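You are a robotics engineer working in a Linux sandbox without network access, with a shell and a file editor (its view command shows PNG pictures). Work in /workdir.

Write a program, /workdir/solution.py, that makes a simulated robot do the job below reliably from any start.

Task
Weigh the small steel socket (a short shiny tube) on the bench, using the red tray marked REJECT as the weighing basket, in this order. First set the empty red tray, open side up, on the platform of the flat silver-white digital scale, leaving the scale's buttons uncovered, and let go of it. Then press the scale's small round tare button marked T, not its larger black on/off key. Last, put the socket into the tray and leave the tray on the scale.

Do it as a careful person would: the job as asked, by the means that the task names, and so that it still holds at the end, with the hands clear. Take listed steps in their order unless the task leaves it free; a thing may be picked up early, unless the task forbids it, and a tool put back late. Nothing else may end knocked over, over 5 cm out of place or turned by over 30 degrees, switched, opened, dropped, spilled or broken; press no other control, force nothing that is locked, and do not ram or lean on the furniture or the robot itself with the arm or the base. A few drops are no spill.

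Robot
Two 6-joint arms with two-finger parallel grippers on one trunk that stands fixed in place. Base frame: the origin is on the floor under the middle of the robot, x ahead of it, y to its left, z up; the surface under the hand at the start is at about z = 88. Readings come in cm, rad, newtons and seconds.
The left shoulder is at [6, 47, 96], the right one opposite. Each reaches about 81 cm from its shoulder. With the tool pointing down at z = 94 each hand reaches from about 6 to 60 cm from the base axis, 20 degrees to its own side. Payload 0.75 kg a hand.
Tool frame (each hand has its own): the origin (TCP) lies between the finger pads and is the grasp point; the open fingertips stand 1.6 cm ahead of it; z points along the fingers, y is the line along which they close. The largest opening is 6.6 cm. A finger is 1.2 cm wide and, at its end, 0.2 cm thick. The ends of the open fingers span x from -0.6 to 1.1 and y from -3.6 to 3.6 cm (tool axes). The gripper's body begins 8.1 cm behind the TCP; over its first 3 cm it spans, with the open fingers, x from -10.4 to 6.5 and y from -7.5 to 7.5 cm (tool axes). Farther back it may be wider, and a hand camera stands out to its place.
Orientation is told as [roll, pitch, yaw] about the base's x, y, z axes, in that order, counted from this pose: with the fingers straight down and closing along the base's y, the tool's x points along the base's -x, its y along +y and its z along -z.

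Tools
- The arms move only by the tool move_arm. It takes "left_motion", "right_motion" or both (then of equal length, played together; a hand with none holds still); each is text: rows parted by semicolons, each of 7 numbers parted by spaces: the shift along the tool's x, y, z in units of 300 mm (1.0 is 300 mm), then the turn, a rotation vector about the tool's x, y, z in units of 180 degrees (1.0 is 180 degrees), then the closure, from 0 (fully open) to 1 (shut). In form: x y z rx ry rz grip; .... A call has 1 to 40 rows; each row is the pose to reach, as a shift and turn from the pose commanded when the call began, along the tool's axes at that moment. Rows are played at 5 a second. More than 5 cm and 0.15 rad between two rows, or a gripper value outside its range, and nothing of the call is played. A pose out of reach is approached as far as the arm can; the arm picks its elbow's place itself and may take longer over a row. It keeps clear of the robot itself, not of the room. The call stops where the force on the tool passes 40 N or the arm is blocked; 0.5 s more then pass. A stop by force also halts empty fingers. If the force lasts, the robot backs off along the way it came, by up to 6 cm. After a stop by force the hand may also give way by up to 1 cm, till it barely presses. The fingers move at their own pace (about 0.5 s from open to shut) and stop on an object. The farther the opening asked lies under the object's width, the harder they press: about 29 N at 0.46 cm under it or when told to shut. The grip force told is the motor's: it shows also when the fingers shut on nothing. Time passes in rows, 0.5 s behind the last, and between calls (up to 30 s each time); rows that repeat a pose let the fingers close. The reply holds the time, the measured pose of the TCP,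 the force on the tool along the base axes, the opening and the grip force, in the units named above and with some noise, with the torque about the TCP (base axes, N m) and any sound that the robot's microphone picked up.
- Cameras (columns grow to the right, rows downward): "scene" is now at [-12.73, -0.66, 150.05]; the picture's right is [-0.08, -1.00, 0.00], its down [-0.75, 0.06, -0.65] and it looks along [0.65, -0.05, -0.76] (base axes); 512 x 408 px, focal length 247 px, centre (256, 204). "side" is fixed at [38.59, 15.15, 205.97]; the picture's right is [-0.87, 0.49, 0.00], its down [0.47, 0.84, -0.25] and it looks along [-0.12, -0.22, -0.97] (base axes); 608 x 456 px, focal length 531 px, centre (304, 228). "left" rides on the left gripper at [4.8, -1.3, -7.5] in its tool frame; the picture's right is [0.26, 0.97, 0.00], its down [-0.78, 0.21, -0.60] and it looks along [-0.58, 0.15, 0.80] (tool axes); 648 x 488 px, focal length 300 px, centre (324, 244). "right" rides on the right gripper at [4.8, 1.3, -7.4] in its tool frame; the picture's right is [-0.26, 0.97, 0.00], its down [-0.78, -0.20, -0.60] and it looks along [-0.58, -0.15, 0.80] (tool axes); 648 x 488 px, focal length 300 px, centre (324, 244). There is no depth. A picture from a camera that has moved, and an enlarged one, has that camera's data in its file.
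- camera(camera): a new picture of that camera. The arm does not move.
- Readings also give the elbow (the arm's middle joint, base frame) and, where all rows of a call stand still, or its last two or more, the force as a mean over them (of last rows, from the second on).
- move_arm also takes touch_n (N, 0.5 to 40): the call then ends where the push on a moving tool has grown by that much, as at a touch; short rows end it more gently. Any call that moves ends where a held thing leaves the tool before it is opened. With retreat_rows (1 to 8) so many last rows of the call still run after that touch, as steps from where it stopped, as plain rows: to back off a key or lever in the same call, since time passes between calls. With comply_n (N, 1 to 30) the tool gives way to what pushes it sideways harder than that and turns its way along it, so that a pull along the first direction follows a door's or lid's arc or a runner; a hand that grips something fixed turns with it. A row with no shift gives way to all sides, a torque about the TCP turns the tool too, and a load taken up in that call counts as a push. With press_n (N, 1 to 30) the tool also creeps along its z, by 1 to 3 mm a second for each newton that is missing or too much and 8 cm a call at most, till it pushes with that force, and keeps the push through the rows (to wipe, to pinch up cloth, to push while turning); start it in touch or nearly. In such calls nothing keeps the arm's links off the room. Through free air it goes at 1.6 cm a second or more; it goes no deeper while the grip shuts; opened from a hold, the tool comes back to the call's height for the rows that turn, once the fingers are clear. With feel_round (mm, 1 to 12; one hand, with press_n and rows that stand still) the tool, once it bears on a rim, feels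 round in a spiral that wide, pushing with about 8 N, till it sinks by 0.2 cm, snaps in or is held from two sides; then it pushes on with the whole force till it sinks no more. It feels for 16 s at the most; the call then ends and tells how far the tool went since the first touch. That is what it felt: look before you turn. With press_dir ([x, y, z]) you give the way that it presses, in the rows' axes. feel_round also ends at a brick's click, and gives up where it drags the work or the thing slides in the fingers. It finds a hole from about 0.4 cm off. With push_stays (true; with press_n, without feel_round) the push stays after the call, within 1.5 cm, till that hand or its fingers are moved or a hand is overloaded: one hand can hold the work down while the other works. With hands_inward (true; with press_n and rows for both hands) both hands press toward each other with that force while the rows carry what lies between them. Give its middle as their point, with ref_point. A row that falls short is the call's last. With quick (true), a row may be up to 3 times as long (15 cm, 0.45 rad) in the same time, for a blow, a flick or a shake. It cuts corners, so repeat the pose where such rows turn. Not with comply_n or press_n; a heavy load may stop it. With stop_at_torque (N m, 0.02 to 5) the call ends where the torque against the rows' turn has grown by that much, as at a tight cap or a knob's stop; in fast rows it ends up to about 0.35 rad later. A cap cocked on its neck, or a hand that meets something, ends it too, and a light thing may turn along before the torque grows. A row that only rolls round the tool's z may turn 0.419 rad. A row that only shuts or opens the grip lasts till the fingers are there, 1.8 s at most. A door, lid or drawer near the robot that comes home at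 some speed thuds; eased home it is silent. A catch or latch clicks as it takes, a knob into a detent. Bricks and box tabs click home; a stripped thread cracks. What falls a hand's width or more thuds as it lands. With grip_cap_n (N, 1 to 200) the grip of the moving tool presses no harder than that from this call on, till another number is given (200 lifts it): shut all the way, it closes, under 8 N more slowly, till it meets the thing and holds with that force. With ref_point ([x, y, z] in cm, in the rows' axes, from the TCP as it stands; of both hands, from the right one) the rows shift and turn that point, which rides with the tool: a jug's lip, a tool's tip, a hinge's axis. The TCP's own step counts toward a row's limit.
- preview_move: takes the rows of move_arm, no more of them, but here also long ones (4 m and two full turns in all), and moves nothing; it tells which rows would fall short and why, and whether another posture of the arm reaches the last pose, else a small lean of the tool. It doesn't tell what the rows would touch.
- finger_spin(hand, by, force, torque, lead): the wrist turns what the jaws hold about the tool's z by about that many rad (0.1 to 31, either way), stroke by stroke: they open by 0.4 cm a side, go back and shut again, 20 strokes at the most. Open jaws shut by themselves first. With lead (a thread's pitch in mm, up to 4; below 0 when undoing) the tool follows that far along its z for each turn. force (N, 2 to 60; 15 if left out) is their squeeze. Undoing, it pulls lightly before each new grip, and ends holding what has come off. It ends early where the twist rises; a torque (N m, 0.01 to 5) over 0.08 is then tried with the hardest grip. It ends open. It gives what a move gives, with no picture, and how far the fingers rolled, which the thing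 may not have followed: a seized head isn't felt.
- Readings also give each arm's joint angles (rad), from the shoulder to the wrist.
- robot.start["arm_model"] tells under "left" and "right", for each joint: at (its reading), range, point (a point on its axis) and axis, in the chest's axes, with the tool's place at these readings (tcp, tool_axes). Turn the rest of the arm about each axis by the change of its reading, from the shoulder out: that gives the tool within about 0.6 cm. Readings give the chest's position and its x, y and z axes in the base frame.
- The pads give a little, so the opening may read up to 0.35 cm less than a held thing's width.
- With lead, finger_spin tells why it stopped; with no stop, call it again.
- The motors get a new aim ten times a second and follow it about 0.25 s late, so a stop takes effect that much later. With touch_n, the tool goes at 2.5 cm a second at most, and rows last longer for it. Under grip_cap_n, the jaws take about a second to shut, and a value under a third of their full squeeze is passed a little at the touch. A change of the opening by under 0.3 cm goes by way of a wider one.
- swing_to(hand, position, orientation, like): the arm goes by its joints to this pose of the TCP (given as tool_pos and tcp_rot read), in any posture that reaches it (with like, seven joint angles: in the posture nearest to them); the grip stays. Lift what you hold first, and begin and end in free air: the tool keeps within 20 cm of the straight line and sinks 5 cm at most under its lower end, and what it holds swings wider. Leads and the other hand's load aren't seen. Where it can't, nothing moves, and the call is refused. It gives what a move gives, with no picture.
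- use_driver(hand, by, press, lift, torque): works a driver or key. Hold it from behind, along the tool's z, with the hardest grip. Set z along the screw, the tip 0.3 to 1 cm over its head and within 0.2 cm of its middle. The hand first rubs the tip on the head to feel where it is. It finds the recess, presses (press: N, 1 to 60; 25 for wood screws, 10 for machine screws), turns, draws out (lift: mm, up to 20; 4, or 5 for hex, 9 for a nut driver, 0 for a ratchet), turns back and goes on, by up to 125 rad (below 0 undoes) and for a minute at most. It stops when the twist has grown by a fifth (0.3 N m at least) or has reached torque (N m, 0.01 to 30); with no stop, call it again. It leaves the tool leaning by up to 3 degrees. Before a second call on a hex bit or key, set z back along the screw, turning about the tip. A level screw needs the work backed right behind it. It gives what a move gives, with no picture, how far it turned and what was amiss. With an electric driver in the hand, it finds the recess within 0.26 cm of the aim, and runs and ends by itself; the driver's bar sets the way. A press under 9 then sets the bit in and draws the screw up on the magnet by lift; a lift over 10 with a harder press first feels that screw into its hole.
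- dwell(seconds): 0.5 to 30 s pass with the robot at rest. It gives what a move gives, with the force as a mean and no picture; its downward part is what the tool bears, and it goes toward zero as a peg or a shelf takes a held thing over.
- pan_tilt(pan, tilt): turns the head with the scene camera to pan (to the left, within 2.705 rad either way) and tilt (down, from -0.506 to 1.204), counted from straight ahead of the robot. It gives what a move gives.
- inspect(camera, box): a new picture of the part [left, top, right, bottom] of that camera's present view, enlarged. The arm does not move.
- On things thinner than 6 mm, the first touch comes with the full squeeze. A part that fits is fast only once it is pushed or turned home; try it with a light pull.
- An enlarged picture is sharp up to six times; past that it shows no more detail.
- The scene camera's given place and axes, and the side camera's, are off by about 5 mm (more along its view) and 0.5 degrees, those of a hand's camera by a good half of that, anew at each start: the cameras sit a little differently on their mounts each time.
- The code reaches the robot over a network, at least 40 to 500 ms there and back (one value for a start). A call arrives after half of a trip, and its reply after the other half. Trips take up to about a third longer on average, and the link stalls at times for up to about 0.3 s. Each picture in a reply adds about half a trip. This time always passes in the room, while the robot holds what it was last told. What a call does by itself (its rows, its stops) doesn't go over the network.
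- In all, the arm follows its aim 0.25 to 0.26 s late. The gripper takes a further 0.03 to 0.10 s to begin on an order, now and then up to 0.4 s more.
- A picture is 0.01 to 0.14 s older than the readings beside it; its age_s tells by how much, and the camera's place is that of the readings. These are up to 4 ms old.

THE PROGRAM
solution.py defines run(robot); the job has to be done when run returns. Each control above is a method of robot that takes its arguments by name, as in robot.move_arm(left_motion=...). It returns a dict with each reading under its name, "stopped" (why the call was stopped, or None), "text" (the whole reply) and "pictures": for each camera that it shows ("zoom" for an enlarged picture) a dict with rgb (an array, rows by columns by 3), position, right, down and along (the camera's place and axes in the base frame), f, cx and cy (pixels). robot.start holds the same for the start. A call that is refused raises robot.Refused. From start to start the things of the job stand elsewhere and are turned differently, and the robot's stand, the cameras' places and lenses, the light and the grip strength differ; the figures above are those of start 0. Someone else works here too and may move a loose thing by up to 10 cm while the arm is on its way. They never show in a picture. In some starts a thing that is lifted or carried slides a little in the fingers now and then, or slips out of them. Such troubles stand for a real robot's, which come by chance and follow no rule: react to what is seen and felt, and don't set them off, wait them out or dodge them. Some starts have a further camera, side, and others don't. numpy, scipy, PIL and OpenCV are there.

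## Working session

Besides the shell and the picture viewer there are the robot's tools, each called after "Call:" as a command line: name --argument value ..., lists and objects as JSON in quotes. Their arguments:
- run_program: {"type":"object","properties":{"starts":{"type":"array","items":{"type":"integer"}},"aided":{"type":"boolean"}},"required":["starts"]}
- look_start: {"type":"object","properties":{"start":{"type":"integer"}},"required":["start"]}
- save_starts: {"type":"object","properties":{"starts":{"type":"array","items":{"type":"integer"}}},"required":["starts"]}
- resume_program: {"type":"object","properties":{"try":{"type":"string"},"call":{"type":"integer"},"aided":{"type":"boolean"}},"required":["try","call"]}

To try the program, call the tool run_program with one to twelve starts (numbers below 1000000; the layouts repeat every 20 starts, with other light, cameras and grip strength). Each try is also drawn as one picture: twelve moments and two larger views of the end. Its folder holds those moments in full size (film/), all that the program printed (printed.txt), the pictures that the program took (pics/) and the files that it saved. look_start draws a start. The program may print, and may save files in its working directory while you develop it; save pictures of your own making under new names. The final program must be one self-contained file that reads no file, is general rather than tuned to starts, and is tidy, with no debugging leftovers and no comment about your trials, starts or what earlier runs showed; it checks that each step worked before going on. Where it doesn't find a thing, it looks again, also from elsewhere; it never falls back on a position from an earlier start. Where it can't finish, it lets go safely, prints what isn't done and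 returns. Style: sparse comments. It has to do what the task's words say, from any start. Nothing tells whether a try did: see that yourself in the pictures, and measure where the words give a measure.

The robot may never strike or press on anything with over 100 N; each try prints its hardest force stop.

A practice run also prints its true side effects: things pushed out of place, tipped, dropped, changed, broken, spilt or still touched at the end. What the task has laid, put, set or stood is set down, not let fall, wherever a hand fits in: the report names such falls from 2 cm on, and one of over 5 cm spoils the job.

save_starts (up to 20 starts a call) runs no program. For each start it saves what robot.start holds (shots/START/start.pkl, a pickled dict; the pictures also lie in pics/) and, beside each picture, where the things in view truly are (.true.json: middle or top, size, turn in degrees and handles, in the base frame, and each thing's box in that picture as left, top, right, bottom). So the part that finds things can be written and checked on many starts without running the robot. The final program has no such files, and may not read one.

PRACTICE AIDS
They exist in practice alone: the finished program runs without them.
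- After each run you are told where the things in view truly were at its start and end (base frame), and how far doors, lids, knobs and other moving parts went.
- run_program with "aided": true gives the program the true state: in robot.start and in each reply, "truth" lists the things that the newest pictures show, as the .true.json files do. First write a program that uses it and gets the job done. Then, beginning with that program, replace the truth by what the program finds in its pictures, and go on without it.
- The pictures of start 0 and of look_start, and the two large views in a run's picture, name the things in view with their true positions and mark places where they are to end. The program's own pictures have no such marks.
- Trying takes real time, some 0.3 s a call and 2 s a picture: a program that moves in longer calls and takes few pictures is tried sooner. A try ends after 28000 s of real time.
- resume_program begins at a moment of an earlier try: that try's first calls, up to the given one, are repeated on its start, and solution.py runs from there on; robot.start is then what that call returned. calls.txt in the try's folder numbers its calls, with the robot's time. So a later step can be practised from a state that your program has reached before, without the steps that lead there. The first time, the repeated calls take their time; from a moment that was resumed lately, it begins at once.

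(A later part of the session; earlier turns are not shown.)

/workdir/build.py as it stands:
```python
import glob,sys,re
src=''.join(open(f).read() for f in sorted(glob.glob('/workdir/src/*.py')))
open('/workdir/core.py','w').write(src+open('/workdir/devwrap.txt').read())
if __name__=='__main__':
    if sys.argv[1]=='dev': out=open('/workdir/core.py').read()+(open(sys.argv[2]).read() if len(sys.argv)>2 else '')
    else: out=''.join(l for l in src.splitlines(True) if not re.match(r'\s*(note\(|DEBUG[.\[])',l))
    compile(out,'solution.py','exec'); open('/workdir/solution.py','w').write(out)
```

```bash
cd /workdir && grep -n "^.*tray (" runs/018_start63/out.txt | awk 'NR>0' | cut -c1-130 | head -70; cat src/e_rig.py
```

```text
# ---- The robot. ----

def mount_offset(picture, tool, opening):
    """How far a hand's camera sits from its given place, in tool axes, by the open fingers' tips."""
    value = cv2.GaussianBlur(picture.rgb.max(-1), (0, 0), 0.7)
    pixels = np.moveaxis(np.indices(value.shape)[::-1], 0, -1)
    corners = np.array([FINGER_CORNER * [1, side, 1] + [0, side * opening / 2, 0] for side in (-1, 1)])
    tips = []
    for corner in corners:
        middle = picture.project(tool.to_base(corner))
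        outward = picture.project(tool.to_base(corner + [0.1, -0.07 * np.sign(corner[1]), 0])) - middle
        window = np.linalg.norm(pixels - middle, axis=-1) < 0.11 * picture.focal
        dark, light = np.percentile(value[window], [3, 70])
        finger = pixels[largest_patch(window & (value < dark + 0.4 * (light - dark)))]
        if light < 2 * dark or len(finger) < 30:
            return None
        tips.append(finger[np.argsort(finger @ outward)[-3:]].mean(0))
    eye, rays = tool.to_local(picture.camera.pos), picture.rays(tips) @ tool.rot
    fit = least_squares(lambda t: np.cross(corners - eye - t, rays).ravel(), np.zeros(3))
    DEBUG.update(mount=(fit.x.round(2), np.abs(fit.fun).max().round(3)))
    return fit.x if np.abs(fit.fun).max() < 0.08 and np.abs(fit.x).max() < 1 else None


class Hand:
    def __init__(self, rig, side):
        self.rig, self.side = rig, side
        self.sign = 1 if side == "left" else -1
        self.aim, self.grip = self.pose, 0.0
        self.home = Pose(np.array([26.0, self.sign * 54.0, BENCH_Z + 25]), DOWN)
        self.mount = None
        model = rig.reading["arm_model"][side]
        shoulder, elbow, wrist = (np.array(model["point"][k]) for k in (1, 3, 5))
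        self.shoulder = shoulder + rig.reading["chest position"]
        self.length = np.linalg.norm(elbow - shoulder) + np.linalg.norm(wrist - elbow)
        self.tool_length = np.linalg.norm(wrist - model["tcp"])

    def read(self, name):
        return self.rig.reading[f"{self.side}_{name}"]

    @property
    def pose(self):
        return Pose(np.array(self.read("tool_pos")), turn(*self.read("tcp_rot")) @ DOWN)

    def holds(self, least, most):
        return self.grip == 1 and least < self.read("opening") < most

    def spare_reach(self, pose):
        return self.length - np.linalg.norm(pose.to_base([0, 0, -self.tool_length]) - self.shoulder)

    def move(self, goal, step=3.5, rest=0, **options):
        """Go straight to a commanded pose; False if the move was stopped."""
        start = self.aim
        shift, swing = start.to_local(goal.pos), rotvec(start.rot.T @ goal.rot)

        def part_way(part):
            return Pose(start.to_base(shift * part), start.rot @ Rotation.from_rotvec(swing * part).as_matrix())

        count = int(np.ceil(max(np.linalg.norm(shift) / step, np.linalg.norm(swing) / 0.09, 1)))
        parts = np.arange(1, count + 1) / count
        if count > 3 and not options:
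            parts = np.arange(1, count + 3) / (count + 2)
            parts -= 0.6 * np.sin(2 * np.pi * parts) / (2 * np.pi) * min(1, 4 / count + 0.2)
        if len(parts) + rest > 40:
            return self.move(part_way(0.5), step, **options) and self.move(goal, step, rest, **options)
        rows = [np.r_[shift * t / 30, swing * t / np.pi, self.grip] for t in np.r_[parts, np.ones(rest)]]
        motion = "; ".join(" ".join(f"{value:.5f}" for value in row) for row in rows)
        reply = self.rig.act("move_arm", **{f"{self.side}_motion": motion}, **options)
        note(self.side, "to", goal.pos, "lag", self.pose.pos - goal.pos, "F", self.read("ft_force"), "open", self.read("opening"), reply["stopped"] and reply["stopped"][:110], reply.get("heard"))
        if not reply["stopped"]:
            self.aim = goal
        elif "touch_n" in options:
            self.aim = part_way(start.to_local(self.pose.pos) @ shift / (shift @ shift + 1e-6))
        else:
            self.aim = self.pose
        return not reply["stopped"]

    def reach(self, goal, step=2.0, **options):
        """Like move, but allowing for how far the soft arm trails its command."""
        lag = np.clip(self.pose.pos - self.aim.pos, -0.8, 0.8)
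        return self.move(goal.shifted(-lag), step, **options)

    def rise_to(self, z):
        if self.aim.pos[2] < z - 1:
            self.move(Pose(at_height(self.aim.pos, z), self.aim.rot), step=2.0)

    def set_opening(self, opening):
        self.grip = float(np.clip(1 - opening / FULL_OPENING, 0, 1))
        self.move(self.aim, rest=3)

    def travel(self, goal):
        """Go to a pose by way of a safe height."""
        if self.spare_reach(goal) < 0.5:
            raise Failure(f"the {self.side} hand cannot reach {np.round(goal.pos)}")
        for _ in range(3):
            if np.linalg.norm((self.aim.pos - goal.pos)[:2]) > 4:
                self.rise_to(TRAVEL_Z)
                if goal.pos[2] < TRAVEL_Z - 0.5 and not self.move(Pose(at_height(goal.pos, TRAVEL_Z), goal.rot)):
                    continue
            if self.move(goal):
                return
        raise Failure(f"the way of the {self.side} hand is blocked")

    def park(self):
        if np.linalg.norm(self.aim.pos - self.home.pos) > 1:
            self.travel(self.home)
            # Stops leave the commanded pose known only roughly; an absolute move sets it anew.
            self.rig.act("swing_to", hand=self.side, position=self.home.pos.tolist(), orientation=[0, 0, 0],
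                         like=self.read("joint angles"))

    def look(self, close_to=None, half=0):
        """A picture of this hand's camera, enlarged round a point if one is given."""
        picture = self.rig.picture(self.side)
        if self.mount is None and self.read("opening") > FULL_OPENING - 0.2:
            self.mount = mount_offset(picture, self.pose, self.read("opening"))
            note("mount", self.mount, DEBUG.get("mount"))
        if close_to is not None:
            picture = self.rig.enlarged(self.side, picture, close_to, half)
        if self.mount is not None:
            picture.camera = picture.camera.shifted(self.pose.rot @ self.mount)
        return picture


class Rig:
    def __init__(self, robot):
        self.robot, self.reading = robot, dict(robot.start)
        self.left, self.right = Hand(self, "left"), Hand(self, "right")
        self.wide, self.heard = None, ""
        self.trim = np.zeros(6)

    def act(self, name, **arguments):
        reply = getattr(self.robot, name)(**arguments)
        self.reading.update(reply)
        self.heard = str(reply.get("heard") or "")
        return reply

    def picture(self, camera):
        return Picture(self.robot.camera(camera=camera)["pictures"][camera])

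    def enlarged(self, camera, whole, middle, half):
        corners = whole.project(ground_grid(middle, (half, half), 2 * half, middle[2])).reshape(-1, 2)
        size = np.array(whole.gray.shape[::-1])
        low = np.clip(corners.min(0), 0, size - 40)
        high = np.clip(corners.max(0), low + 40, size)
        reply = self.robot.inspect(camera=camera, box=[int(value) for value in (*low, *high)])
        return Picture(reply["pictures"]["zoom"])

    def turn_head(self, pan, tilt):
        self.act("pan_tilt", pan=pan, tilt=tilt)
        self.trim = np.zeros(6)
        self.scene()

    def scene(self, close_to=None, half=0):
        """A picture of the scene camera, enlarged round a point if one is given."""
        if close_to is None:
            picture = self.wide = self.picture("scene")
        else:
            picture = self.enlarged("scene", self.wide, close_to, half)
        picture.camera = picture.camera.nudged(self.trim)
        return picture

    def trim_scene(self, tray):
        """Take out the scene camera's errors of height and lean by a tray that stands on the bench."""
        lean = np.cross(tray.rot[:, 2], UP)
        eye = self.wide.camera.pos
        lift = BENCH_Z + TRAY_HEIGHT - (tray.pos + np.cross(lean, tray.pos - eye))[2]
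        if np.linalg.norm(lean) < 0.035 and abs(lift) < 3.5:
            self.trim += np.r_[0, 0, lift, lean]
            note("trim", self.trim[2], np.degrees(self.trim[3:]))grep: runs/018_start63/out.txt: No such file or directory
```

```bash
cd /workdir && cat src/c_scale.py src/d1_round.py src/d2_socket.py
```

```text
# ---- Seeing the scale. Its pose is that of the middle of its top, x away from the buttons. ----

def disc(radius):
    size = 2 * int(radius) + 1
    return cv2.getStructuringElement(cv2.MORPH_ELLIPSE, (size, size))


def peaks(score, grid, spacing, count, floor=-np.inf):
    score, found = score.copy(), []
    while len(found) < count and score.max() > floor:
        found.append(grid[np.unravel_index(score.argmax(), score.shape)])
        score[np.linalg.norm(grid - found[-1], axis=-1) < spacing] = -np.inf
    return found


def spot_scale(picture):
    """The middles of the palest scale-sized patches within reach."""
    grid = ground_grid((40, 0), (30, 70), 0.5, SCALE_TOP)
    pale = np.nan_to_num(picture.sample(picture.rgb.min(-1), grid))
    return peaks(ndimage.uniform_filter(pale, 44, mode="constant"), grid, 20, 5)


def dark_discs(picture, near, half):
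    """Pixel and diameter of each round dark spot of a button's size at the height of the scale."""
    step = 0.06
    grid = ground_grid(near, (half, half), step, TARE_TOP)
    view = np.nan_to_num(picture.sample(picture.rgb[..., 0], grid))
    ground = cv2.morphologyEx(view, cv2.MORPH_CLOSE, np.ones((int(3.4 / step),) * 2, np.uint8))
    found = []
    for darkness in (0.55, 0.45, 0.65, 0.35):
        spots = cv2.morphologyEx((view < darkness * ground).astype(np.uint8), cv2.MORPH_CLOSE, disc(0.2 / step))
        spots = ndimage.binary_fill_holes(spots).astype(np.uint8)
        labels, _ = ndimage.label(cv2.morphologyEx(spots, cv2.MORPH_OPEN, disc(0.5 / step)))
        for number, box in enumerate(ndimage.find_objects(labels), 1):
            points = grid[box][labels[box] == number]
            middle, diameter = points.mean(0), 2 * step * np.sqrt(len(points) / np.pi)
            is_round = np.linalg.norm(points - middle, axis=1).max() < 0.65 * diameter
            if is_round and 1.5 < diameter < 2.8 and all(np.linalg.norm(middle - m) > 1 for m, _ in found):
                found.append((middle, diameter))
    return [(picture.project(middle), diameter) for middle, diameter in found]


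def fit_scale(picture, near):
    """The scale's pose from its pair of buttons, the smaller on the right; None if they are not there."""
    spots = dark_discs(picture, near, 22)
    DEBUG.update(spots=spots)
    best, best_light = None, 0.0
    for (tare, tare_size), (key, key_size) in itertools.permutations(spots, 2):
        tare, key = picture.on_level(tare, SCALE_TOP + 0.15), picture.on_level(key, SCALE_TOP + 0.35)
        gap = np.linalg.norm(key - tare)
        if abs(gap - BUTTON_GAP) > 0.6 or tare_size > 2.1 or key_size < max(2.05, 1.12 * tare_size):
            continue
        rot = turn(yaw=np.arctan2(tare[0] - key[0], key[1] - tare[1]))
        scale = Pose(at_height((tare + key) / 2 - BUTTON_ROW * rot[:, 0], SCALE_TOP), rot)
        strip = scale.to_base(ground_grid((BUTTON_ROW - 2.2, 0), (0.5, 10), 0.5, 0))
        light = np.percentile(np.nan_to_num(picture.sample(picture.rgb[..., 0], strip)), 20)
        if light > max(best_light, 0.35 * np.percentile(picture.gray, 90)):
            best, best_light = scale, light
            DEBUG.update(gap=gap, sizes=(tare_size, key_size), light=light)
    return best


def tare_button(scale):
    return at_height(scale.to_base([BUTTON_ROW, -BUTTON_GAP / 2, 0]), TARE_TOP)


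def fit_circle(picture, middle, radius):
    """Middle and mean radius of a dark round spot on an assumed level, or None."""
    spokes, logs = circle(72), np.log(picture.rgb[..., 0] + 10)
    sight = middle - picture.camera.pos
    across = np.arctan2(sight[1], sight[0]) + np.pi / 2
    radii = np.full(len(spokes), radius)

    def waves(points):
        angle = np.arctan2(points[:, 1], points[:, 0]) - across
        return np.stack([np.cos(k * angle - phase) for k in (0, 1, 2) for phase in (0, np.pi / 2)], -1)

    for reach in (0.4, 0.3, 0.2, 0.15):
        pixels, rise = picture.edges(logs, middle + radii[:, None] * spokes, spokes, reach * radius, 0.04 * radius)
        rim = picture.on_level(pixels[rise > 0.04], middle[2]) - middle
        if len(rim) < 40:
            return None
        basis, lengths = waves(rim), np.linalg.norm(rim, axis=1) - radius
        terms = robust_fit(lambda t: np.r_[basis @ t - lengths, 0.1 * t], 6, 0.04 * radius)
        roughness = np.percentile(np.abs(basis @ terms - lengths), 70) / radius
        middle = middle + turn(yaw=across) @ [terms[2], terms[3], 0]
        terms[2:4] = 0
        radii = radius + waves(spokes) @ terms
    DEBUG.update(button=(middle, radius + terms[0] + terms[4], roughness * 100))
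    return (middle, radius + terms[0] + terms[4]) if roughness < 0.04 else None


def sight_tare(picture, near):
    """The top of the tare button in a hand's picture. Its size tells the distance, even if the camera is tilted."""
    eye = picture.camera.pos
    spots = [picture.on_level(pixel, TARE_TOP) for pixel, size in dark_discs(picture, near, 6) if size < 2.25]
    for spot in sorted(spots, key=lambda s: np.linalg.norm(s - near)) + [at_height(near, TARE_TOP)]:
        middle, radius = fit_circle(picture, spot, TARE_RADIUS) or (None, 0)
        if abs(radius / TARE_RADIUS - 1) < 0.2:
            return eye + (middle - eye) * TARE_RADIUS / radius + 0.15 * UP
    return None


# ---- Seeing the socket. It mirrors what is round it, so it is known by its edges. ----

@dataclass
class Socket:
    """Its middle is that of its top while it stands and that of its axis when it lies."""
    middle: np.ndarray
    stance: str
    yaw: float
    size: float = 1.0
    score: float = 0.0

    @property
    def lying(self):
        return self.stance == "lying"

    @property
    def foot(self):
        return self.middle - SOCKET_MIDDLE[self.stance] * UP

    def edges(self, eye):
        """Short pieces of the edges that show from a place, as seen on the level of the middle."""
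        rot = turn(yaw=self.yaw)
        if self.lying:
            sight = (eye - self.middle) @ rot
            ring = circle(18)[:, [2, 0, 1]] * SOCKET_RADIUS
            end = np.array([np.copysign(SOCKET_LENGTH / 2, sight[0]), 0, 0])
            side = np.cross(end, sight) * SOCKET_RADIUS / np.linalg.norm(np.cross(end, sight))
            lines = [np.r_[ring, ring[:1]] + end, np.roll(ring, 4 - np.argmax(ring @ sight), 0)[:9] - end]
            lines += [np.linspace(-end, end, 15) + sign * side for sign in (-1, 1)]
        else:
            count, flats = SOCKET_HOLES[self.stance]
            ring, corners = circle(36) * (SOCKET_RADIUS - 0.02), circle(count) * flats / 2 / np.cos(np.pi / count)
            lines = [np.r_[ring, ring[:1]]]
            lines += [np.linspace(corners[k - 1], corners[k], 36 // count + 3)[1:-1] for k in range(count)]
        pieces = np.vstack([np.stack([line[:-1], line[1:]], 1) for line in lines])
        rays = self.middle + self.size * pieces @ rot.T - eye
        return eye + rays * (self.middle[2] - eye[2]) / rays[..., 2:]

    def ranged(self, picture):
        """The same socket at the distance that its size tells, which a tilted camera does not spoil."""
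        eye, size = picture.camera.pos, np.clip(self.size, 0.92, 1.1) if self.lying else self.size
        return replace(self, middle=eye + (self.middle - eye) / size, size=1.0)


def edge_field(picture, grid):
    """Each edge's direction as a doubled angle, scaled so that faint and strong edges count alike."""
    view = np.log(picture.sample(picture.gray, grid) + 10)
    slope = ndimage.gaussian_filter(view, 0.9, order=(1, 0)) + 1j * ndimage.gaussian_filter(view, 0.9, order=(0, 1))
    seen = np.isfinite(slope)
    slope = np.where(seen, slope, 0)
    grain = 0.005 + (4 * np.percentile(np.abs(slope[seen]), 40) if seen.any() else 0)
    return (-slope ** 2 / (2 * ndimage.gaussian_filter(np.abs(slope) ** 2, 1.5) + grain ** 2)).astype(np.complex64)


def lone_clusters(field, step):
    """How much denser the edges are within a socket's size of each cell than round it."""
    busy = cv2.resize(np.abs(field), None, fx=0.25, fy=0.25, interpolation=cv2.INTER_AREA)
    reach = np.linalg.norm(ground_grid((0, 0), (3.2, 3.2), 4 * step, 0), axis=-1)
    core, ring = reach < 1.3, (reach > 2.1) & (reach < 3.2)
    return cv2.resize(cv2.filter2D(busy, -1, core / core.sum() - ring / ring.sum()), field.shape[::-1])


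def match_sockets(picture, foot, half, stance, sizes=(1.0,)):
    """The good matches of a socket in a given stance round a point of its support, the best first."""
    step, eye, lying = 0.05, picture.camera.pos, stance == "lying"
    near = foot + SOCKET_MIDDLE[stance] * UP
    grid = ground_grid(near, (half + 3, half + 3), step, near[2])
    field = edge_field(picture, grid)
    bonus = lone_clusters(field, step) * lying

    def cell(points):
        return (points - grid[0, 0])[..., :2] / step

    def marks(socket):
        pieces = socket.edges(eye)
        along = (pieces[:, 1] - pieces[:, 0]) @ [1, 1j, 0]
        return cell(pieces.mean(1)), np.conj(along / np.abs(along)) ** 2 / len(along)

    def coarse(shape):
        cells, weights = marks(shape)
        cells = np.round(cells - cell(near)).astype(int)
        kernel = np.zeros(2 * np.abs(cells).max(0) + 1, np.complex64)
        np.add.at(kernel, tuple((cells + np.abs(cells).max(0)).T), weights)
        return cv2.filter2D(soft.real, -1, kernel.real) - cv2.filter2D(soft.imag, -1, kernel.imag)

    def fine(socket):
        cells, weights = marks(socket)
        return ((ndimage.map_coordinates(field, cells.T, order=1) @ weights).real
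                + ndimage.map_coordinates(bonus, cell(socket.middle)[:, None], order=1)[0])

    period = 180 if lying else 360 // SOCKET_HOLES[stance][0]
    shapes = [Socket(near, stance, yaw, size) for yaw in np.radians(np.arange(0, period, 12)) for size in sizes]
    soft = ndimage.gaussian_filter(field, 2 if lying else 0.8)
    scores = np.array([coarse(shape) for shape in shapes]) + 0.6 * bonus
    within = np.abs(grid - near).max(-1) <= half
    found = []
    for middle in peaks(np.where(within, scores.max(0), 0), grid, 1.2, 6, 0.1):
        row, col = np.round(cell(middle)).astype(int)
        shape = shapes[scores[:, row, col].argmax()]

        def changed(change):
            return Socket(middle + [*change[:2], 0], stance, shape.yaw + change[2], shape.size + change[3] / 2)

        fit = minimize(lambda change: -fine(changed(change)), np.zeros(4), method="Nelder-Mead",
                       options={"initial_simplex": 0.06 * np.eye(5, 4, -1), "xatol": 0.004, "fatol": 0.002})
        found.append(replace(changed(fit.x), score=-fit.fun))
    DEBUG.update(matches=sorted(found, key=lambda socket: -socket.score))
    good = [s for s in found if s.score > 0.42 and 0.87 * min(sizes) < s.size < 1.13 * max(sizes)]
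    return sorted(good, key=lambda socket: -socket.score)


def changed_spots(before, now):
    """Pixels of the small spots outside the tray in which two pictures from the head differ."""
    grid = ground_grid((40, 0), (22, 66), 0.3, BENCH_Z + 1.1)
    old, new = (picture.sample(np.where(ndimage.binary_dilation(picture.red()), np.nan, picture.gray), grid)
                for picture in (before, now))
    change = np.log((new + 10) / (old + 10))
    change = np.sqrt(ndimage.gaussian_filter(np.nan_to_num(change - np.nanmedian(change)) ** 2, 2.5))
    small = ndimage.uniform_filter((change > 0.15) * 1.0, 40) < 0.35
    DEBUG.update(change=change, small=small)
    return [now.project(place) for place in peaks(change * small, grid, 4.5, 6, 0.15)]


def clutter(picture, grid):
    """Which points of a grid at the bench's height do not show bare bench."""
    view = np.stack([picture.sample(picture.rgb[..., k], grid) for k in range(3)], -1)
    seen = np.isfinite(view).all(-1)
    view = np.log(cv2.GaussianBlur(np.nan_to_num(view), (0, 0), 1) + 10)
    light, tint = view.mean(-1), view[..., 0] - view[..., 2]
    plain = seen & (np.abs(tint) < 0.3)
    if not plain.any():
        return seen
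    return seen & ((light < np.percentile(light[plain], 60) - 0.6) | (np.abs(tint - np.median(tint[plain])) > 0.15))


def stands_free(picture, socket):
    """Whether bare bench shows round a match. A straight edge passes for a lying socket, but runs on at its ends."""
    grid = ground_grid(socket.middle, (9, 9), 0.15, BENCH_Z)
    middle = picture.on_level(picture.project(socket.foot + SOCKET_RADIUS * UP), BENCH_Z)
    offsets = (grid - middle) @ turn(yaw=socket.yaw)
    ring = np.abs(np.linalg.norm(offsets, axis=-1) - 3.2) < 0.6
    view = np.log(np.nan_to_num(picture.sample(picture.gray, grid)) + 10)
    taken = (ndimage.gaussian_gradient_magnitude(view, 0.8) > 0.06) | clutter(picture, grid)
    DEBUG.update(free=(taken[ring].mean(), taken[ring & (np.abs(offsets[..., 1]) < 1.4)].mean()))
    if socket.lying:
        return socket.score > 0.57 and taken[ring & (np.abs(offsets[..., 1]) < 1.4)].mean() < 0.15
    return taken[ring].mean() < 0.55


def lies_in_tray(picture, socket, tray):
    """Whether a match is something other than red plastic on the part of the tray's floor that shows."""
    patch = socket.middle + np.vstack([circle(12) * radius for radius in (0.2, 0.4, 0.6, 0.8)])
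    in_view = box_distance(picture.on_plane(picture.project(socket.middle), tray), TRAY_HALF, TRAY_CORNER) < -1
    on_floor = box_distance(tray.to_local(socket.middle), TRAY_FOOT_HALF, TRAY_CORNER) < 0
    DEBUG.update(red=picture.sample(picture.red().astype(np.float32), patch).mean())
    return in_view and on_floor and picture.sample(picture.red().astype(np.float32), patch).mean() < 0.8


def neighbours(picture, socket, scale, tray):
    """Where other things stand round a socket, counted from its middle."""
    grid = ground_grid(socket.middle, (8, 8), 0.2, BENCH_Z)
    axis = picture.on_level(picture.project(np.linspace(socket.foot, socket.middle, 8)), BENCH_Z)
    own = np.linalg.norm(grid[..., None, :] - axis, axis=-1).min(-1) < (2.4 if socket.lying else 1.8)
    taken = ndimage.binary_opening(clutter(picture, grid) & ~own, iterations=2)
    if socket.foot[2] < SCALE_TOP - 1:
        taken |= box_distance(scale.to_local(grid), SCALE_HALF, 1.5) < 0
    taken |= box_distance(tray.to_local(grid), TRAY_HALF, TRAY_CORNER) < 0.5
    return grid[taken] - socket.middle
```

```bash
cd /workdir && python3 build.py final && cp solution.py final_v3.py && diff final_v2.py solution.py; md5sum solution.py; grep -n "note(\|DEBUG\|open(" solution.py
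```

```text
177c177
<     return np.c_[cols, rows].astype(float)[::2], faces_down[::2]
---
>     return np.c_[cols, rows].astype(float), faces_down
252c252
<     if len(pixels) < 25:
---
>     if len(pixels) < 50:
71af491969292dc02f88f0830f65d1a3  solution.py
```

Call:
run_program --starts '[76,77,78,79,80,81,82,83,84,85,86,87]'

```text
start 76: the program ran to its end; ended at 110 s after 104 calls; force stops 0; side effects: none; picture: runs/021_start76/film.png
truly, at the start (base frame, cm): parts tray middle [33.6, 19.0, 90.5], turned -82.0 degrees; parts scale pan top [34.5, -12.5, 89.8], turned -90.0 degrees; parts scale tare button middle [21.6, -20.3, 89.9], slid to -0.0 (shut 0.0, open 0.2); socket middle [24.2, -43.5, 89.4], turned -55.0 degrees; scale power key middle [21.6, -4.7, 90.1], slid to -0.0 (shut 0.0, open 0.3); parts scale middle [32.7, -12.5, 88.9], turned -90.0 degrees; tester reset button middle [52.2, 23.0, 94.4], slid to -0.0 (shut 0.0, open 0.3); lid latch middle [60.0, 18.8, 101.2], turned to 0.0 degrees (shut 0.0, open 95.0); leak test button middle [52.2, 28.0, 94.4], slid to -0.0 (shut 0.0, open 0.3); calibration pallet middle [62.8, -27.5, 95.3], turned -90.0 degrees
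truly, at the end (base frame, cm): parts tray middle [36.5, -9.9, 92.3], turned -90.0 degrees; parts scale pan top [34.5, -12.5, 89.8], turned -90.0 degrees; parts scale tare button middle [21.6, -20.3, 89.9], slid to -0.0 (shut 0.0, open 0.2); socket middle [34.2, -12.5, 91.6], turned -10.0 degrees; tester power switch middle [47.4, 44.2, 90.8], turned to 40.0 degrees (shut -40.0, open 40.0); leak test button middle [52.2, 28.0, 94.4], slid to -0.0 (shut 0.0, open 0.3); cast housing middle [62.8, -60.0, 94.7], turned -90.0 degrees; setting block middle [53.0, -78.5, 89.0], turned -94.0 degrees; tester reset button middle [52.2, 23.0, 94.4], slid to -0.0 (shut 0.0, open 0.3)
truly, parts that move: parts scale tare button slides from 0 (shut) to 2 (open) mm: -0 at the start, -0 to 1.8 on the way, -0 at the end; scale power key slides from 0 (shut) to 3 (open) mm: -0 at the start, -0 to -0 on the way, -0 at the end; tester reset button slides from 0 (shut) to 3 (open) mm: -0 at the start, -0 to -0 on the way, -0 at the end; lid latch turns from 0 (shut) to 95 (open) degrees: 0 at the start, 0 to 0 on the way, 0 at the end; leak test button slides from 0 (shut) to 3 (open) mm: -0 at the start, -0 to -0 on the way, -0 at the end; tester power switch turns from -40 (shut) to 40 (open) degrees: 40 at the start, 40 to 40 on the way, 40 at the end; leak tester lid turns from 0 (shut) to 100 (open) degrees: -0 at the start, -0 to -0 on the way, -0 at the end
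Done: the tray is on the scale, the scale was tared and the socket is in the tray.

start 77: the program ran to its end; ended at 160 s after 127 calls; force stops 0; side effects: none; picture: runs/021_start77/film.png
truly, at the start (base frame, cm): parts tray middle [37.5, 25.5, 90.5], turned 179.0 degrees; parts scale pan top [39.5, -7.5, 89.8], turned -90.0 degrees; parts scale tare button middle [26.6, -15.3, 89.9], slid to -0.0 (shut 0.0, open 0.2); socket middle [43.9, -34.3, 89.4], turned -152.0 degrees; scale power key middle [26.6, 0.3, 90.1], slid to -0.0 (shut 0.0, open 0.3); parts scale middle [37.7, -7.5, 88.9], turned -90.0 degrees; tester reset button middle [57.2, 28.0, 94.4], slid to -0.0 (shut 0.0, open 0.3); leak test button middle [57.2, 33.0, 94.4], slid to -0.0 (shut 0.0, open 0.3); lid latch middle [65.0, 23.8, 101.2], turned to 0.0 degrees (shut 0.0, open 95.0)
truly, at the end (base frame, cm): parts tray middle [41.3, -4.5, 92.3], turned 178.0 degrees; parts scale pan top [39.5, -7.5, 89.8], turned -90.0 degrees; parts scale tare button middle [26.6, -15.3, 89.9], slid to -0.0 (shut 0.0, open 0.2); socket middle [39.1, -6.9, 91.6], turned -131.0 degrees; tester power switch middle [52.4, 49.2, 90.8], turned to 40.0 degrees (shut -40.0, open 40.0); leak test button middle [57.2, 33.0, 94.4], slid to -0.0 (shut 0.0, open 0.3); setting block middle [58.0, -73.5, 89.0], turned -94.0 degrees; tester reset button middle [57.2, 28.0, 94.4], slid to -0.0 (shut 0.0, open 0.3)
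truly, parts that move: parts scale tare button slides from 0 (shut) to 2 (open) mm: -0 at the start, -0 to 2 on the way, -0 at the end; scale power key slides from 0 (shut) to 3 (open) mm: -0 at the start, -0 to -0 on the way, -0 at the end; tester reset button slides from 0 (shut) to 3 (open) mm: -0 at the start, -0 to -0 on the way, -0 at the end; leak test button slides from 0 (shut) to 3 (open) mm: -0 at the start, -0 to -0 on the way, -0 at the end; lid latch turns from 0 (shut) to 95 (open) degrees: 0 at the start, 0 to 0 on the way, 0 at the end; tester power switch turns from -40 (shut) to 40 (open) degrees: 40 at the start, 40 to 40 on the way, 40 at the end; leak tester lid turns from 0 (shut) to 100 (open) degrees: -0 at the start, -0 to -0 on the way, -0 at the end; probe plunger slides from 0 (shut) to 60 (open) mm: -0 at the start, -0 to -0 on the way, -0 at the end
Done: the tray is on the scale, the scale was tared and the socket is in the tray.

start 78: the program ran to its end; ended at 152 s after 114 calls; force stops 0; side effects: none; picture: runs/021_start78/film.png
truly, at the start (base frame, cm): parts tray middle [38.6, 27.6, 90.5], turned -93.0 degrees; parts scale pan top [39.5, -7.5, 89.8], turned -90.0 degrees; parts scale tare button middle [26.6, -15.3, 89.9], slid to -0.0 (shut 0.0, open 0.2); socket middle [39.2, -44.5, 89.4], turned -70.0 degrees; scale power key middle [26.6, 0.3, 90.1], slid to -0.0 (shut 0.0, open 0.3); parts scale middle [37.7, -7.5, 88.9], turned -90.0 degrees; tester reset button middle [57.2, 28.0, 94.4], slid to -0.0 (shut 0.0, open 0.3); leak test button middle [57.2, 33.0, 94.4], slid to -0.0 (shut 0.0, open 0.3); lid latch middle [65.0, 23.8, 101.2], turned to 0.0 degrees (shut 0.0, open 95.0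)
truly, at the end (base frame, cm): parts tray middle [41.6, -4.9, 92.3], turned -90.0 degrees; parts scale pan top [39.5, -7.5, 89.8], turned -90.0 degrees; parts scale tare button middle [26.6, -15.3, 89.9], slid to -0.0 (shut 0.0, open 0.2); socket middle [39.3, -7.6, 91.6], turned -40.0 degrees; tester power switch middle [52.4, 49.2, 90.8], turned to 40.0 degrees (shut -40.0, open 40.0); leak test button middle [57.2, 33.0, 94.4], slid to -0.0 (shut 0.0, open 0.3); setting block middle [58.0, -73.5, 89.0], turned -94.0 degrees
truly, parts that move: parts scale tare button slides from 0 (shut) to 2 (open) mm: -0 at the start, -0 to 2 on the way, -0 at the end; scale power key slides from 0 (shut) to 3 (open) mm: -0 at the start, -0 to -0 on the way, -0 at the end; tester reset button slides from 0 (shut) to 3 (open) mm: -0 at the start, -0 to -0 on the way, -0 at the end; leak test button slides from 0 (shut) to 3 (open) mm: -0 at the start, -0 to -0 on the way, -0 at the end; lid latch turns from 0 (shut) to 95 (open) degrees: 0 at the start, 0 to 0 on the way, 0 at the end; tester power switch turns from -40 (shut) to 40 (open) degrees: 40 at the start, 40 to 40 on the way, 40 at the end; leak tester lid turns from 0 (shut) to 100 (open) degrees: -0 at the start, -0 to -0 on the way, -0 at the end; probe plunger slides from 0 (shut) to 60 (open) mm: -0 at the start, -0 to -0 on the way, -0 at the end
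Done: the tray is on the scale, the scale was tared and the socket is in the tray.

start 79: the program ran to its end; ended at 112 s after 101 calls; force stops 0; side effects: none; picture: runs/021_start79/film.png
truly, at the start (base frame, cm): parts tray middle [37.3, 22.9, 90.5], turned -3.0 degrees; parts scale pan top [39.5, -12.5, 89.8], turned -90.0 degrees; parts scale tare button middle [26.6, -20.3, 89.9], slid to -0.0 (shut 0.0, open 0.2); socket middle [37.4, -46.1, 89.4], turned -116.0 degrees; scale power key middle [26.6, -4.7, 90.1], slid to -0.0 (shut 0.0, open 0.3); parts scale middle [37.7, -12.5, 88.9], turned -90.0 degrees; tester reset button middle [57.2, 23.0, 94.4], slid to -0.0 (shut 0.0, open 0.3); lid latch middle [65.0, 18.8, 101.2], turned to 0.0 degrees (shut 0.0, open 95.0); calibration pallet middle [67.8, -27.5, 95.3], turned -90.0 degrees; leak test button middle [57.2, 28.0, 94.4], slid to -0.0 (shut 0.0, open 0.3)
truly, at the end (base frame, cm): parts tray middle [41.7, -9.3, 92.3], turned 0.0 degrees; parts scale pan top [39.5, -12.5, 89.8], turned -90.0 degrees; parts scale tare button middle [26.6, -20.3, 89.9], slid to -0.0 (shut 0.0, open 0.2); socket middle [39.2, -11.6, 91.6], turned -87.0 degrees; tester power switch middle [52.4, 44.2, 90.8], turned to 40.0 degrees (shut -40.0, open 40.0)
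truly, parts that move: parts scale tare button slides from 0 (shut) to 2 (open) mm: -0 at the start, -0 to 2 on the way, -0 at the end; scale power key slides from 0 (shut) to 3 (open) mm: -0 at the start, -0 to -0 on the way, -0 at the end; tester reset button slides from 0 (shut) to 3 (open) mm: -0 at the start, -0 to -0 on the way, -0 at the end; lid latch turns from 0 (shut) to 95 (open) degrees: 0 at the start, 0 to 0 on the way, 0 at the end; leak test button slides from 0 (shut) to 3 (open) mm: -0 at the start, -0 to -0 on the way, -0 at the end; tester power switch turns from -40 (shut) to 40 (open) degrees: 40 at the start, 40 to 40 on the way, 40 at the end; leak tester lid turns from 0 (shut) to 100 (open) degrees: -0 at the start, -0 to -0 on the way, -0 at the end; probe plunger slides from 0 (shut) to 60 (open) mm: -0 at the start, -0 to -0 on the way, -0 at the end
Done: the tray is on the scale, the scale was tared and the socket is in the tray.

start 80: the program ran to its end; ended at 143 s after 118 calls; force stops 0; side effects: none; picture: runs/021_start80/film.png
truly, at the start (base frame, cm): parts tray middle [35.5, 21.1, 90.5], turned 3.0 degrees; parts scale pan top [34.5, -17.5, 89.8], turned -90.0 degrees; parts scale tare button middle [21.6, -25.3, 89.9], slid to -0.0 (shut 0.0, open 0.2); socket middle [42.2, -51.7, 89.4], turned -105.0 degrees; parts scale middle [32.7, -17.5, 88.9], turned -90.0 degrees; tester power switch middle [47.4, 39.2, 90.8], turned to 40.0 degrees (shut -40.0, open 40.0); scale power key middle [21.6, -9.7, 90.1], slid to -0.0 (shut 0.0, open 0.3); leak test button middle [52.2, 23.0, 94.4], slid to -0.0 (shut 0.0, open 0.3); tester reset button middle [52.2, 18.0, 94.4], slid to -0.0 (shut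 0.0, open 0.3); calibration pallet middle [62.8, -32.5, 95.3], turned -90.0 degrees
truly, at the end (base frame, cm): parts tray middle [36.5, -15.0, 92.3], turned 0.0 degrees; parts scale pan top [34.5, -17.5, 89.8], turned -90.0 degrees; parts scale tare button middle [21.6, -25.3, 89.9], slid to -0.0 (shut 0.0, open 0.2); socket middle [34.1, -18.9, 91.6], turned -79.0 degrees; tester power switch middle [47.4, 39.2, 90.8], turned to 40.0 degrees (shut -40.0, open 40.0); cast housing middle [62.8, -65.0, 94.7], turned -90.0 degrees; parts scale middle [32.7, -17.5, 88.9], turned -90.0 degrees; leak test button middle [52.2, 23.0, 94.4], slid to -0.0 (shut 0.0, open 0.3)
truly, parts that move: parts scale tare button slides from 0 (shut) to 2 (open) mm: -0 at the start, -0 to 2 on the way, -0 at the end; tester power switch turns from -40 (shut) to 40 (open) degrees: 40 at the start, 40 to 40 on the way, 40 at the end; scale power key slides from 0 (shut) to 3 (open) mm: -0 at the start, -0 to -0 on the way, -0 at the end; leak test button slides from 0 (shut) to 3 (open) mm: -0 at the start, -0 to -0 on the way, -0 at the end; tester reset button slides from 0 (shut) to 3 (open) mm: -0 at the start, -0 to -0 on the way, -0 at the end; lid latch turns from 0 (shut) to 95 (open) degrees: 0 at the start, 0 to 0 on the way, 0 at the end; leak tester lid turns from 0 (shut) to 100 (open) degrees: -0 at the start, -0 to -0 on the way, -0 at the end; probe plunger slides from 0 (shut) to 60 (open) mm: -0 at the start, -0 to -0 on the way, -0 at the end
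Done: the tray is on the scale, the scale was tared and the socket is in the tray.

start 81: the program ran to its end; ended at 137 s after 116 calls; force stops 0; side effects: none; picture: runs/021_start81/film.png
truly, at the start (base frame, cm): parts tray middle [38.4, 22.5, 90.5], turned 10.0 degrees; parts scale pan top [39.5, -7.5, 89.8], turned -90.0 degrees; parts scale tare button middle [26.6, -15.3, 89.9], slid to -0.0 (shut 0.0, open 0.2); socket middle [28.6, -32.5, 89.4], turned 142.0 degrees; scale power key middle [26.6, 0.3, 90.1], slid to -0.0 (shut 0.0, open 0.3); parts scale middle [37.7, -7.5, 88.9], turned -90.0 degrees; tester reset button middle [57.2, 28.0, 94.4], slid to -0.0 (shut 0.0, open 0.3); leak test button middle [57.2, 33.0, 94.4], slid to -0.0 (shut 0.0, open 0.3); lid latch middle [65.0, 23.8, 101.2], turned to 0.0 degrees (shut 0.0, open 95.0); calibration pallet middle [67.8, -22.5, 95.3], turned -90.0 degrees
truly, at the end (base frame, cm): parts tray middle [41.7, -4.7, 92.3], turned 0.0 degrees; parts scale pan top [39.5, -7.5, 89.8], turned -90.0 degrees; parts scale tare button middle [26.6, -15.3, 89.9], slid to -0.0 (shut 0.0, open 0.2); socket middle [39.5, -7.5, 91.6], turned -166.0 degrees; tester power switch middle [52.4, 49.2, 90.8], turned to 40.0 degrees (shut -40.0, open 40.0); leak test button middle [57.2, 33.0, 94.4], slid to -0.0 (shut 0.0, open 0.3); setting block middle [58.0, -73.5, 89.0], turned -94.0 degrees; tester reset button middle [57.2, 28.0, 94.4], slid to -0.0 (shut 0.0, open 0.3)
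truly, parts that move: parts scale tare button slides from 0 (shut) to 2 (open) mm: -0 at the start, -0 to 2 on the way, -0 at the end; scale power key slides from 0 (shut) to 3 (open) mm: -0 at the start, -0 to -0 on the way, -0 at the end; tester reset button slides from 0 (shut) to 3 (open) mm: -0 at the start, -0 to -0 on the way, -0 at the end; leak test button slides from 0 (shut) to 3 (open) mm: -0 at the start, -0 to -0 on the way, -0 at the end; lid latch turns from 0 (shut) to 95 (open) degrees: 0 at the start, 0 to 0 on the way, 0 at the end; tester power switch turns from -40 (shut) to 40 (open) degrees: 40 at the start, 40 to 40 on the way, 40 at the end; leak tester lid turns from 0 (shut) to 100 (open) degrees: -0 at the start, -0 to -0 on the way, -0 at the end
Done: the tray is on the scale, the scale was tared and the socket is in the tray.

start 82: the program ran to its end; ended at 96 s after 99 calls; force stops 0; side effects: none; picture: runs/021_start82/film.png
truly, at the start (base frame, cm): parts tray middle [39.1, 14.1, 90.5], turned -161.0 degrees; parts scale pan top [39.5, -17.5, 89.8], turned -90.0 degrees; parts scale tare button middle [26.6, -25.3, 89.9], slid to -0.0 (shut 0.0, open 0.2); socket middle [38.8, -48.4, 89.4], turned -142.0 degrees; tester power switch middle [52.4, 39.2, 90.8], turned to 40.0 degrees (shut -40.0, open 40.0); parts scale middle [37.7, -17.5, 88.9], turned -90.0 degrees; scale power key middle [26.6, -9.7, 90.1], slid to -0.0 (shut 0.0, open 0.3); leak test button middle [57.2, 23.0, 94.4], slid to -0.0 (shut 0.0, open 0.3); tester reset button middle [57.2, 18.0, 94.4], slid to -0.0 (shut 0.0, open 0.3); calibration pallet middle [67.8, -32.5, 95.3], turned -90.0 degrees; lid latch middle [65.0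, 13.8, 101.2], turned to 0.0 degrees (shut 0.0, open 95.0); leak tester lid middle [75.9, 27.0, 98.9], turned to -0.0 degrees (shut 0.0, open 100.0)
truly, at the end (base frame, cm): parts tray middle [41.5, -14.6, 92.3], turned 180.0 degrees; parts scale pan top [39.5, -17.5, 89.8], turned -90.0 degrees; parts scale tare button middle [26.6, -25.3, 89.9], slid to -0.0 (shut 0.0, open 0.2); socket middle [39.9, -17.4, 91.6], turned -123.0 degrees; tester power switch middle [52.4, 39.2, 90.8], turned to 40.0 degrees (shut -40.0, open 40.0)
truly, parts that move: parts scale tare button slides from 0 (shut) to 2 (open) mm: -0 at the start, -0 to 2 on the way, -0 at the end; tester power switch turns from -40 (shut) to 40 (open) degrees: 40 at the start, 40 to 40 on the way, 40 at the end; scale power key slides from 0 (shut) to 3 (open) mm: -0 at the start, -0 to -0 on the way, -0 at the end; leak test button slides from 0 (shut) to 3 (open) mm: -0 at the start, -0 to -0 on the way, -0 at the end; tester reset button slides from 0 (shut) to 3 (open) mm: -0 at the start, -0 to -0 on the way, -0 at the end; lid latch turns from 0 (shut) to 95 (open) degrees: 0 at the start, 0 to 0 on the way, 0 at the end; leak tester lid turns from 0 (shut) to 100 (open) degrees: -0 at the start, -0 to -0 on the way, -0 at the end; probe plunger slides from 0 (shut) to 60 (open) mm: -0 at the start, -0 to -0 on the way, -0 at the end
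Done: the tray is on the scale, the scale was tared and the socket is in the tray.

start 83: the program ran to its end; ended at 100 s after 103 calls; force stops 0; side effects: none; picture: runs/021_start83/film.png
truly, at the start (base frame, cm): parts tray middle [39.2, 15.1, 90.5], turned 174.0 degrees; parts scale pan top [39.5, -12.5, 89.8], turned -90.0 degrees; parts scale tare button middle [26.6, -20.3, 89.9], slid to -0.0 (shut 0.0, open 0.2); socket middle [41.8, -39.8, 89.4], turned 131.0 degrees; tester power switch middle [52.4, 44.2, 90.8], turned to 40.0 degrees (shut -40.0, open 40.0); parts scale middle [37.7, -12.5, 88.9], turned -90.0 degrees; scale power key middle [26.6, -4.7, 90.1], slid to -0.0 (shut 0.0, open 0.3); leak test button middle [57.2, 28.0, 94.4], slid to -0.0 (shut 0.0, open 0.3); tester reset button middle [57.2, 23.0, 94.4], slid to -0.0 (shut 0.0, open 0.3); lid latch middle [65.0, 18.8, 101.2], turned to 0.0 degrees (shut 0.0, open 95.0); leak tester lid middle [75.9, 32.0, 98.9], turned to -0.0 degrees (shut 0.0, open 100.0); calibration pallet middle [67.8, -27.5, 95.3], turned -90.0 degrees
truly, at the end (base frame, cm): parts tray middle [41.7, -9.5, 92.3], turned -180.0 degrees; parts scale pan top [39.5, -12.5, 89.8], turned -90.0 degrees; parts scale tare button middle [26.6, -20.3, 89.9], slid to -0.0 (shut 0.0, open 0.2); socket middle [39.9, -12.2, 91.6], turned -175.0 degrees; tester power switch middle [52.4, 44.2, 90.8], turned to 40.0 degrees (shut -40.0, open 40.0); leak test button middle [57.2, 28.0, 94.4], slid to -0.0 (shut 0.0, open 0.3)
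truly, parts that move: parts scale tare button slides from 0 (shut) to 2 (open) mm: -0 at the start, -0 to 2 on the way, -0 at the end; tester power switch turns from -40 (shut) to 40 (open) degrees: 40 at the start, 40 to 40 on the way, 40 at the end; scale power key slides from 0 (shut) to 3 (open) mm: -0 at the start, -0 to -0 on the way, -0 at the end; leak test button slides from 0 (shut) to 3 (open) mm: -0 at the start, -0 to -0 on the way, -0 at the end; tester reset button slides from 0 (shut) to 3 (open) mm: -0 at the start, -0 to -0 on the way, -0 at the end; lid latch turns from 0 (shut) to 95 (open) degrees: 0 at the start, 0 to 0 on the way, 0 at the end; leak tester lid turns from 0 (shut) to 100 (open) degrees: -0 at the start, -0 to -0 on the way, -0 at the end; probe plunger slides from 0 (shut) to 60 (open) mm: -0 at the start, -0 to -0 on the way, -0 at the end
Done: the tray is on the scale, the scale was tared and the socket is in the tray.

start 84: the program ran to its end; ended at 126 s after 101 calls; force stops 0; side effects: none; picture: runs/021_start84/film.png
truly, at the start (base frame, cm): parts tray middle [39.3, 26.6, 90.5], turned 4.0 degrees; parts scale pan top [39.5, -7.5, 89.8], turned -90.0 degrees; parts scale tare button middle [26.6, -15.3, 89.9], slid to -0.0 (shut 0.0, open 0.2); socket middle [52.7, -35.2, 89.4], turned -127.0 degrees; scale power key middle [26.6, 0.3, 90.1], slid to -0.0 (shut 0.0, open 0.3); parts scale middle [37.7, -7.5, 88.9], turned -90.0 degrees; tester reset button middle [57.2, 28.0, 94.4], slid to -0.0 (shut 0.0, open 0.3); leak test button middle [57.2, 33.0, 94.4], slid to -0.0 (shut 0.0, open 0.3); lid latch middle [65.0, 23.8, 101.2], turned to 0.0 degrees (shut 0.0, open 95.0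)
truly, at the end (base frame, cm): parts tray middle [41.4, -4.8, 92.3], turned -1.0 degrees; parts scale pan top [39.5, -7.5, 89.8], turned -90.0 degrees; parts scale tare button middle [26.6, -15.3, 89.9], slid to -0.0 (shut 0.0, open 0.2); socket middle [39.6, -7.9, 91.6], turned -76.0 degrees; tester power switch middle [52.4, 49.2, 90.8], turned to 40.0 degrees (shut -40.0, open 40.0); leak test button middle [57.2, 33.0, 94.4], slid to -0.0 (shut 0.0, open 0.3); setting block middle [58.0, -73.5, 89.0], turned -94.0 degrees
truly, parts that move: parts scale tare button slides from 0 (shut) to 2 (open) mm: -0 at the start, -0 to 2 on the way, -0 at the end; scale power key slides from 0 (shut) to 3 (open) mm: -0 at the start, -0 to -0 on the way, -0 at the end; tester reset button slides from 0 (shut) to 3 (open) mm: -0 at the start, -0 to -0 on the way, -0 at the end; leak test button slides from 0 (shut) to 3 (open) mm: -0 at the start, -0 to -0 on the way, -0 at the end; lid latch turns from 0 (shut) to 95 (open) degrees: 0 at the start, 0 to 0 on the way, 0 at the end; tester power switch turns from -40 (shut) to 40 (open) degrees: 40 at the start, 40 to 40 on the way, 40 at the end; leak tester lid turns from 0 (shut) to 100 (open) degrees: -0 at the start, -0 to -0 on the way, -0 at the end; probe plunger slides from 0 (shut) to 60 (open) mm: -0 at the start, -0 to -0 on the way, -0 at the end
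Done: the tray is on the scale, the scale was tared and the socket is in the tray.

start 85: the program ran to its end; ended at 101 s after 103 calls; force stops 0; side effects: none; picture: runs/021_start85/film.png
truly, at the start (base frame, cm): parts tray middle [37.3, 16.5, 90.5], turned 86.0 degrees; parts scale pan top [39.5, -12.5, 89.8], turned -90.0 degrees; parts scale tare button middle [26.6, -20.3, 89.9], slid to -0.0 (shut 0.0, open 0.2); socket middle [43.1, -37.2, 89.4], turned 28.0 degrees; scale power key middle [26.6, -4.7, 90.1], slid to -0.0 (shut 0.0, open 0.3); parts scale middle [37.7, -12.5, 88.9], turned -90.0 degrees; tester reset button middle [57.2, 23.0, 94.4], slid to -0.0 (shut 0.0, open 0.3); lid latch middle [65.0, 18.8, 101.2], turned to 0.0 degrees (shut 0.0, open 95.0); leak test button middle [57.2, 28.0, 94.4], slid to -0.0 (shut 0.0, open 0.3)
truly, at the end (base frame, cm): parts tray middle [41.7, -9.3, 92.3], turned 90.0 degrees; parts scale pan top [39.5, -12.5, 89.8], turned -90.0 degrees; parts scale tare button middle [26.6, -20.3, 89.9], slid to -0.0 (shut 0.0, open 0.2); socket middle [39.7, -11.3, 91.6], turned 55.0 degrees; tester power switch middle [52.4, 44.2, 90.8], turned to 40.0 degrees (shut -40.0, open 40.0); leak test button middle [57.2, 28.0, 94.4], slid to -0.0 (shut 0.0, open 0.3)
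truly, parts that move: parts scale tare button slides from 0 (shut) to 2 (open) mm: -0 at the start, -0 to 2 on the way, -0 at the end; scale power key slides from 0 (shut) to 3 (open) mm: -0 at the start, -0 to -0 on the way, -0 at the end; tester reset button slides from 0 (shut) to 3 (open) mm: -0 at the start, -0 to -0 on the way, -0 at the end; lid latch turns from 0 (shut) to 95 (open) degrees: 0 at the start, 0 to 0 on the way, 0 at the end; leak test button slides from 0 (shut) to 3 (open) mm: -0 at the start, -0 to -0 on the way, -0 at the end; tester power switch turns from -40 (shut) to 40 (open) degrees: 40 at the start, 40 to 40 on the way, 40 at the end; leak tester lid turns from 0 (shut) to 100 (open) degrees: -0 at the start, -0 to -0 on the way, -0 at the end; probe plunger slides from 0 (shut) to 60 (open) mm: -0 at the start, -0 to -0 on the way, -0 at the end
Done: the tray is on the scale, the scale was tared and the socket is in the tray.

start 86: the program ran to its end; ended at 135 s after 103 calls; force stops 0; side effects: none; picture: runs/021_start86/film.png
truly, at the start (base frame, cm): parts tray middle [44.4, 24.2, 90.5], turned 17.0 degrees; parts scale pan top [44.5, -7.5, 89.8], turned -90.0 degrees; parts scale tare button middle [31.6, -15.3, 89.9], slid to -0.0 (shut 0.0, open 0.2); socket middle [46.9, -25.0, 89.4], turned -138.0 degrees; scale power key middle [31.6, 0.3, 90.1], slid to -0.0 (shut 0.0, open 0.3); parts scale middle [42.7, -7.5, 88.9], turned -90.0 degrees; tester reset button middle [62.2, 28.0, 94.4], slid to -0.0 (shut 0.0, open 0.3)
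truly, at the end (base frame, cm): parts tray middle [46.7, -4.8, 92.3], turned 0.0 degrees; parts scale pan top [44.5, -7.5, 89.8], turned -90.0 degrees; parts scale tare button middle [31.6, -15.3, 89.9], slid to -0.0 (shut 0.0, open 0.2); socket middle [44.2, -8.5, 91.6], turned -162.0 degrees; tester power switch middle [57.4, 49.2, 90.8], turned to 40.0 degrees (shut -40.0, open 40.0)
truly, parts that move: parts scale tare button slides from 0 (shut) to 2 (open) mm: -0 at the start, -0 to 2 on the way, -0 at the end; scale power key slides from 0 (shut) to 3 (open) mm: -0 at the start, -0 to -0 on the way, -0 at the end; tester reset button slides from 0 (shut) to 3 (open) mm: -0 at the start, -0 to -0 on the way, -0 at the end; tester power switch turns from -40 (shut) to 40 (open) degrees: 40 at the start, 40 to 40 on the way, 40 at the end; leak test button slides from 0 (shut) to 3 (open) mm: -0 at the start, -0 to -0 on the way, -0 at the end; lid latch turns from 0 (shut) to 95 (open) degrees: 0 at the start, 0 to 0 on the way, 0 at the end; leak tester lid turns from 0 (shut) to 100 (open) degrees: -0 at the start, -0 to -0 on the way, -0 at the end
Done: the tray is on the scale, the scale was tared and the socket is in the tray.

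start 87: the program ran to its end; ended at 122 s after 101 calls; force stops 0; side effects: none; picture: runs/021_start87/film.png
truly, at the start (base frame, cm): parts tray middle [33.6, 23.0, 90.5], turned 13.0 degrees; parts scale pan top [34.5, -12.5, 89.8], turned -90.0 degrees; parts scale tare button middle [21.6, -20.3, 89.9], slid to -0.0 (shut 0.0, open 0.2); socket middle [47.8, -41.5, 89.4], turned 124.0 degrees; parts scale middle [32.7, -12.5, 88.9], turned -90.0 degrees; scale power key middle [21.6, -4.7, 90.1], slid to -0.0 (shut 0.0, open 0.3); tester reset button middle [52.2, 23.0, 94.4], slid to -0.0 (shut 0.0, open 0.3); lid latch middle [60.0, 18.8, 101.2], turned to 0.0 degrees (shut 0.0, open 95.0); leak test button middle [52.2, 28.0, 94.4], slid to -0.0 (shut 0.0, open 0.3); calibration pallet middle [62.8, -27.5, 95.3], turned -90.0 degrees
truly, at the end (base frame, cm): parts tray middle [36.5, -9.7, 92.3], turned 0.0 degrees; parts scale pan top [34.5, -12.5, 89.8], turned -90.0 degrees; parts scale tare button middle [21.6, -20.3, 89.9], slid to -0.0 (shut 0.0, open 0.2); socket middle [33.4, -13.9, 91.6], turned -165.0 degrees; tester power switch middle [47.4, 44.2, 90.8], turned to 40.0 degrees (shut -40.0, open 40.0); cast housing middle [62.8, -60.0, 94.7], turned -90.0 degrees; setting block middle [53.0, -78.5, 89.0], turned -94.0 degrees; tester reset button middle [52.2, 23.0, 94.4], slid to -0.0 (shut 0.0, open 0.3)
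truly, parts that move: parts scale tare button slides from 0 (shut) to 2 (open) mm: -0 at the start, -0 to 2 on the way, -0 at the end; scale power key slides from 0 (shut) to 3 (open) mm: -0 at the start, -0 to -0 on the way, -0 at the end; tester reset button slides from 0 (shut) to 3 (open) mm: -0 at the start, -0 to -0 on the way, -0 at the end; lid latch turns from 0 (shut) to 95 (open) degrees: 0 at the start, 0 to 0 on the way, 0 at the end; leak test button slides from 0 (shut) to 3 (open) mm: -0 at the start, -0 to -0 on the way, -0 at the end; tester power switch turns from -40 (shut) to 40 (open) degrees: 40 at the start, 40 to 40 on the way, 40 at the end; leak tester lid turns from 0 (shut) to 100 (open) degrees: -0 at the start, -0 to -0 on the way, -0 at the end; probe plunger slides from 0 (shut) to 60 (open) mm: -0 at the start, -0 to -0 on the way, -0 at the end
Done: the tray is on the scale, the scale was tared and the socket is in the tray.
```

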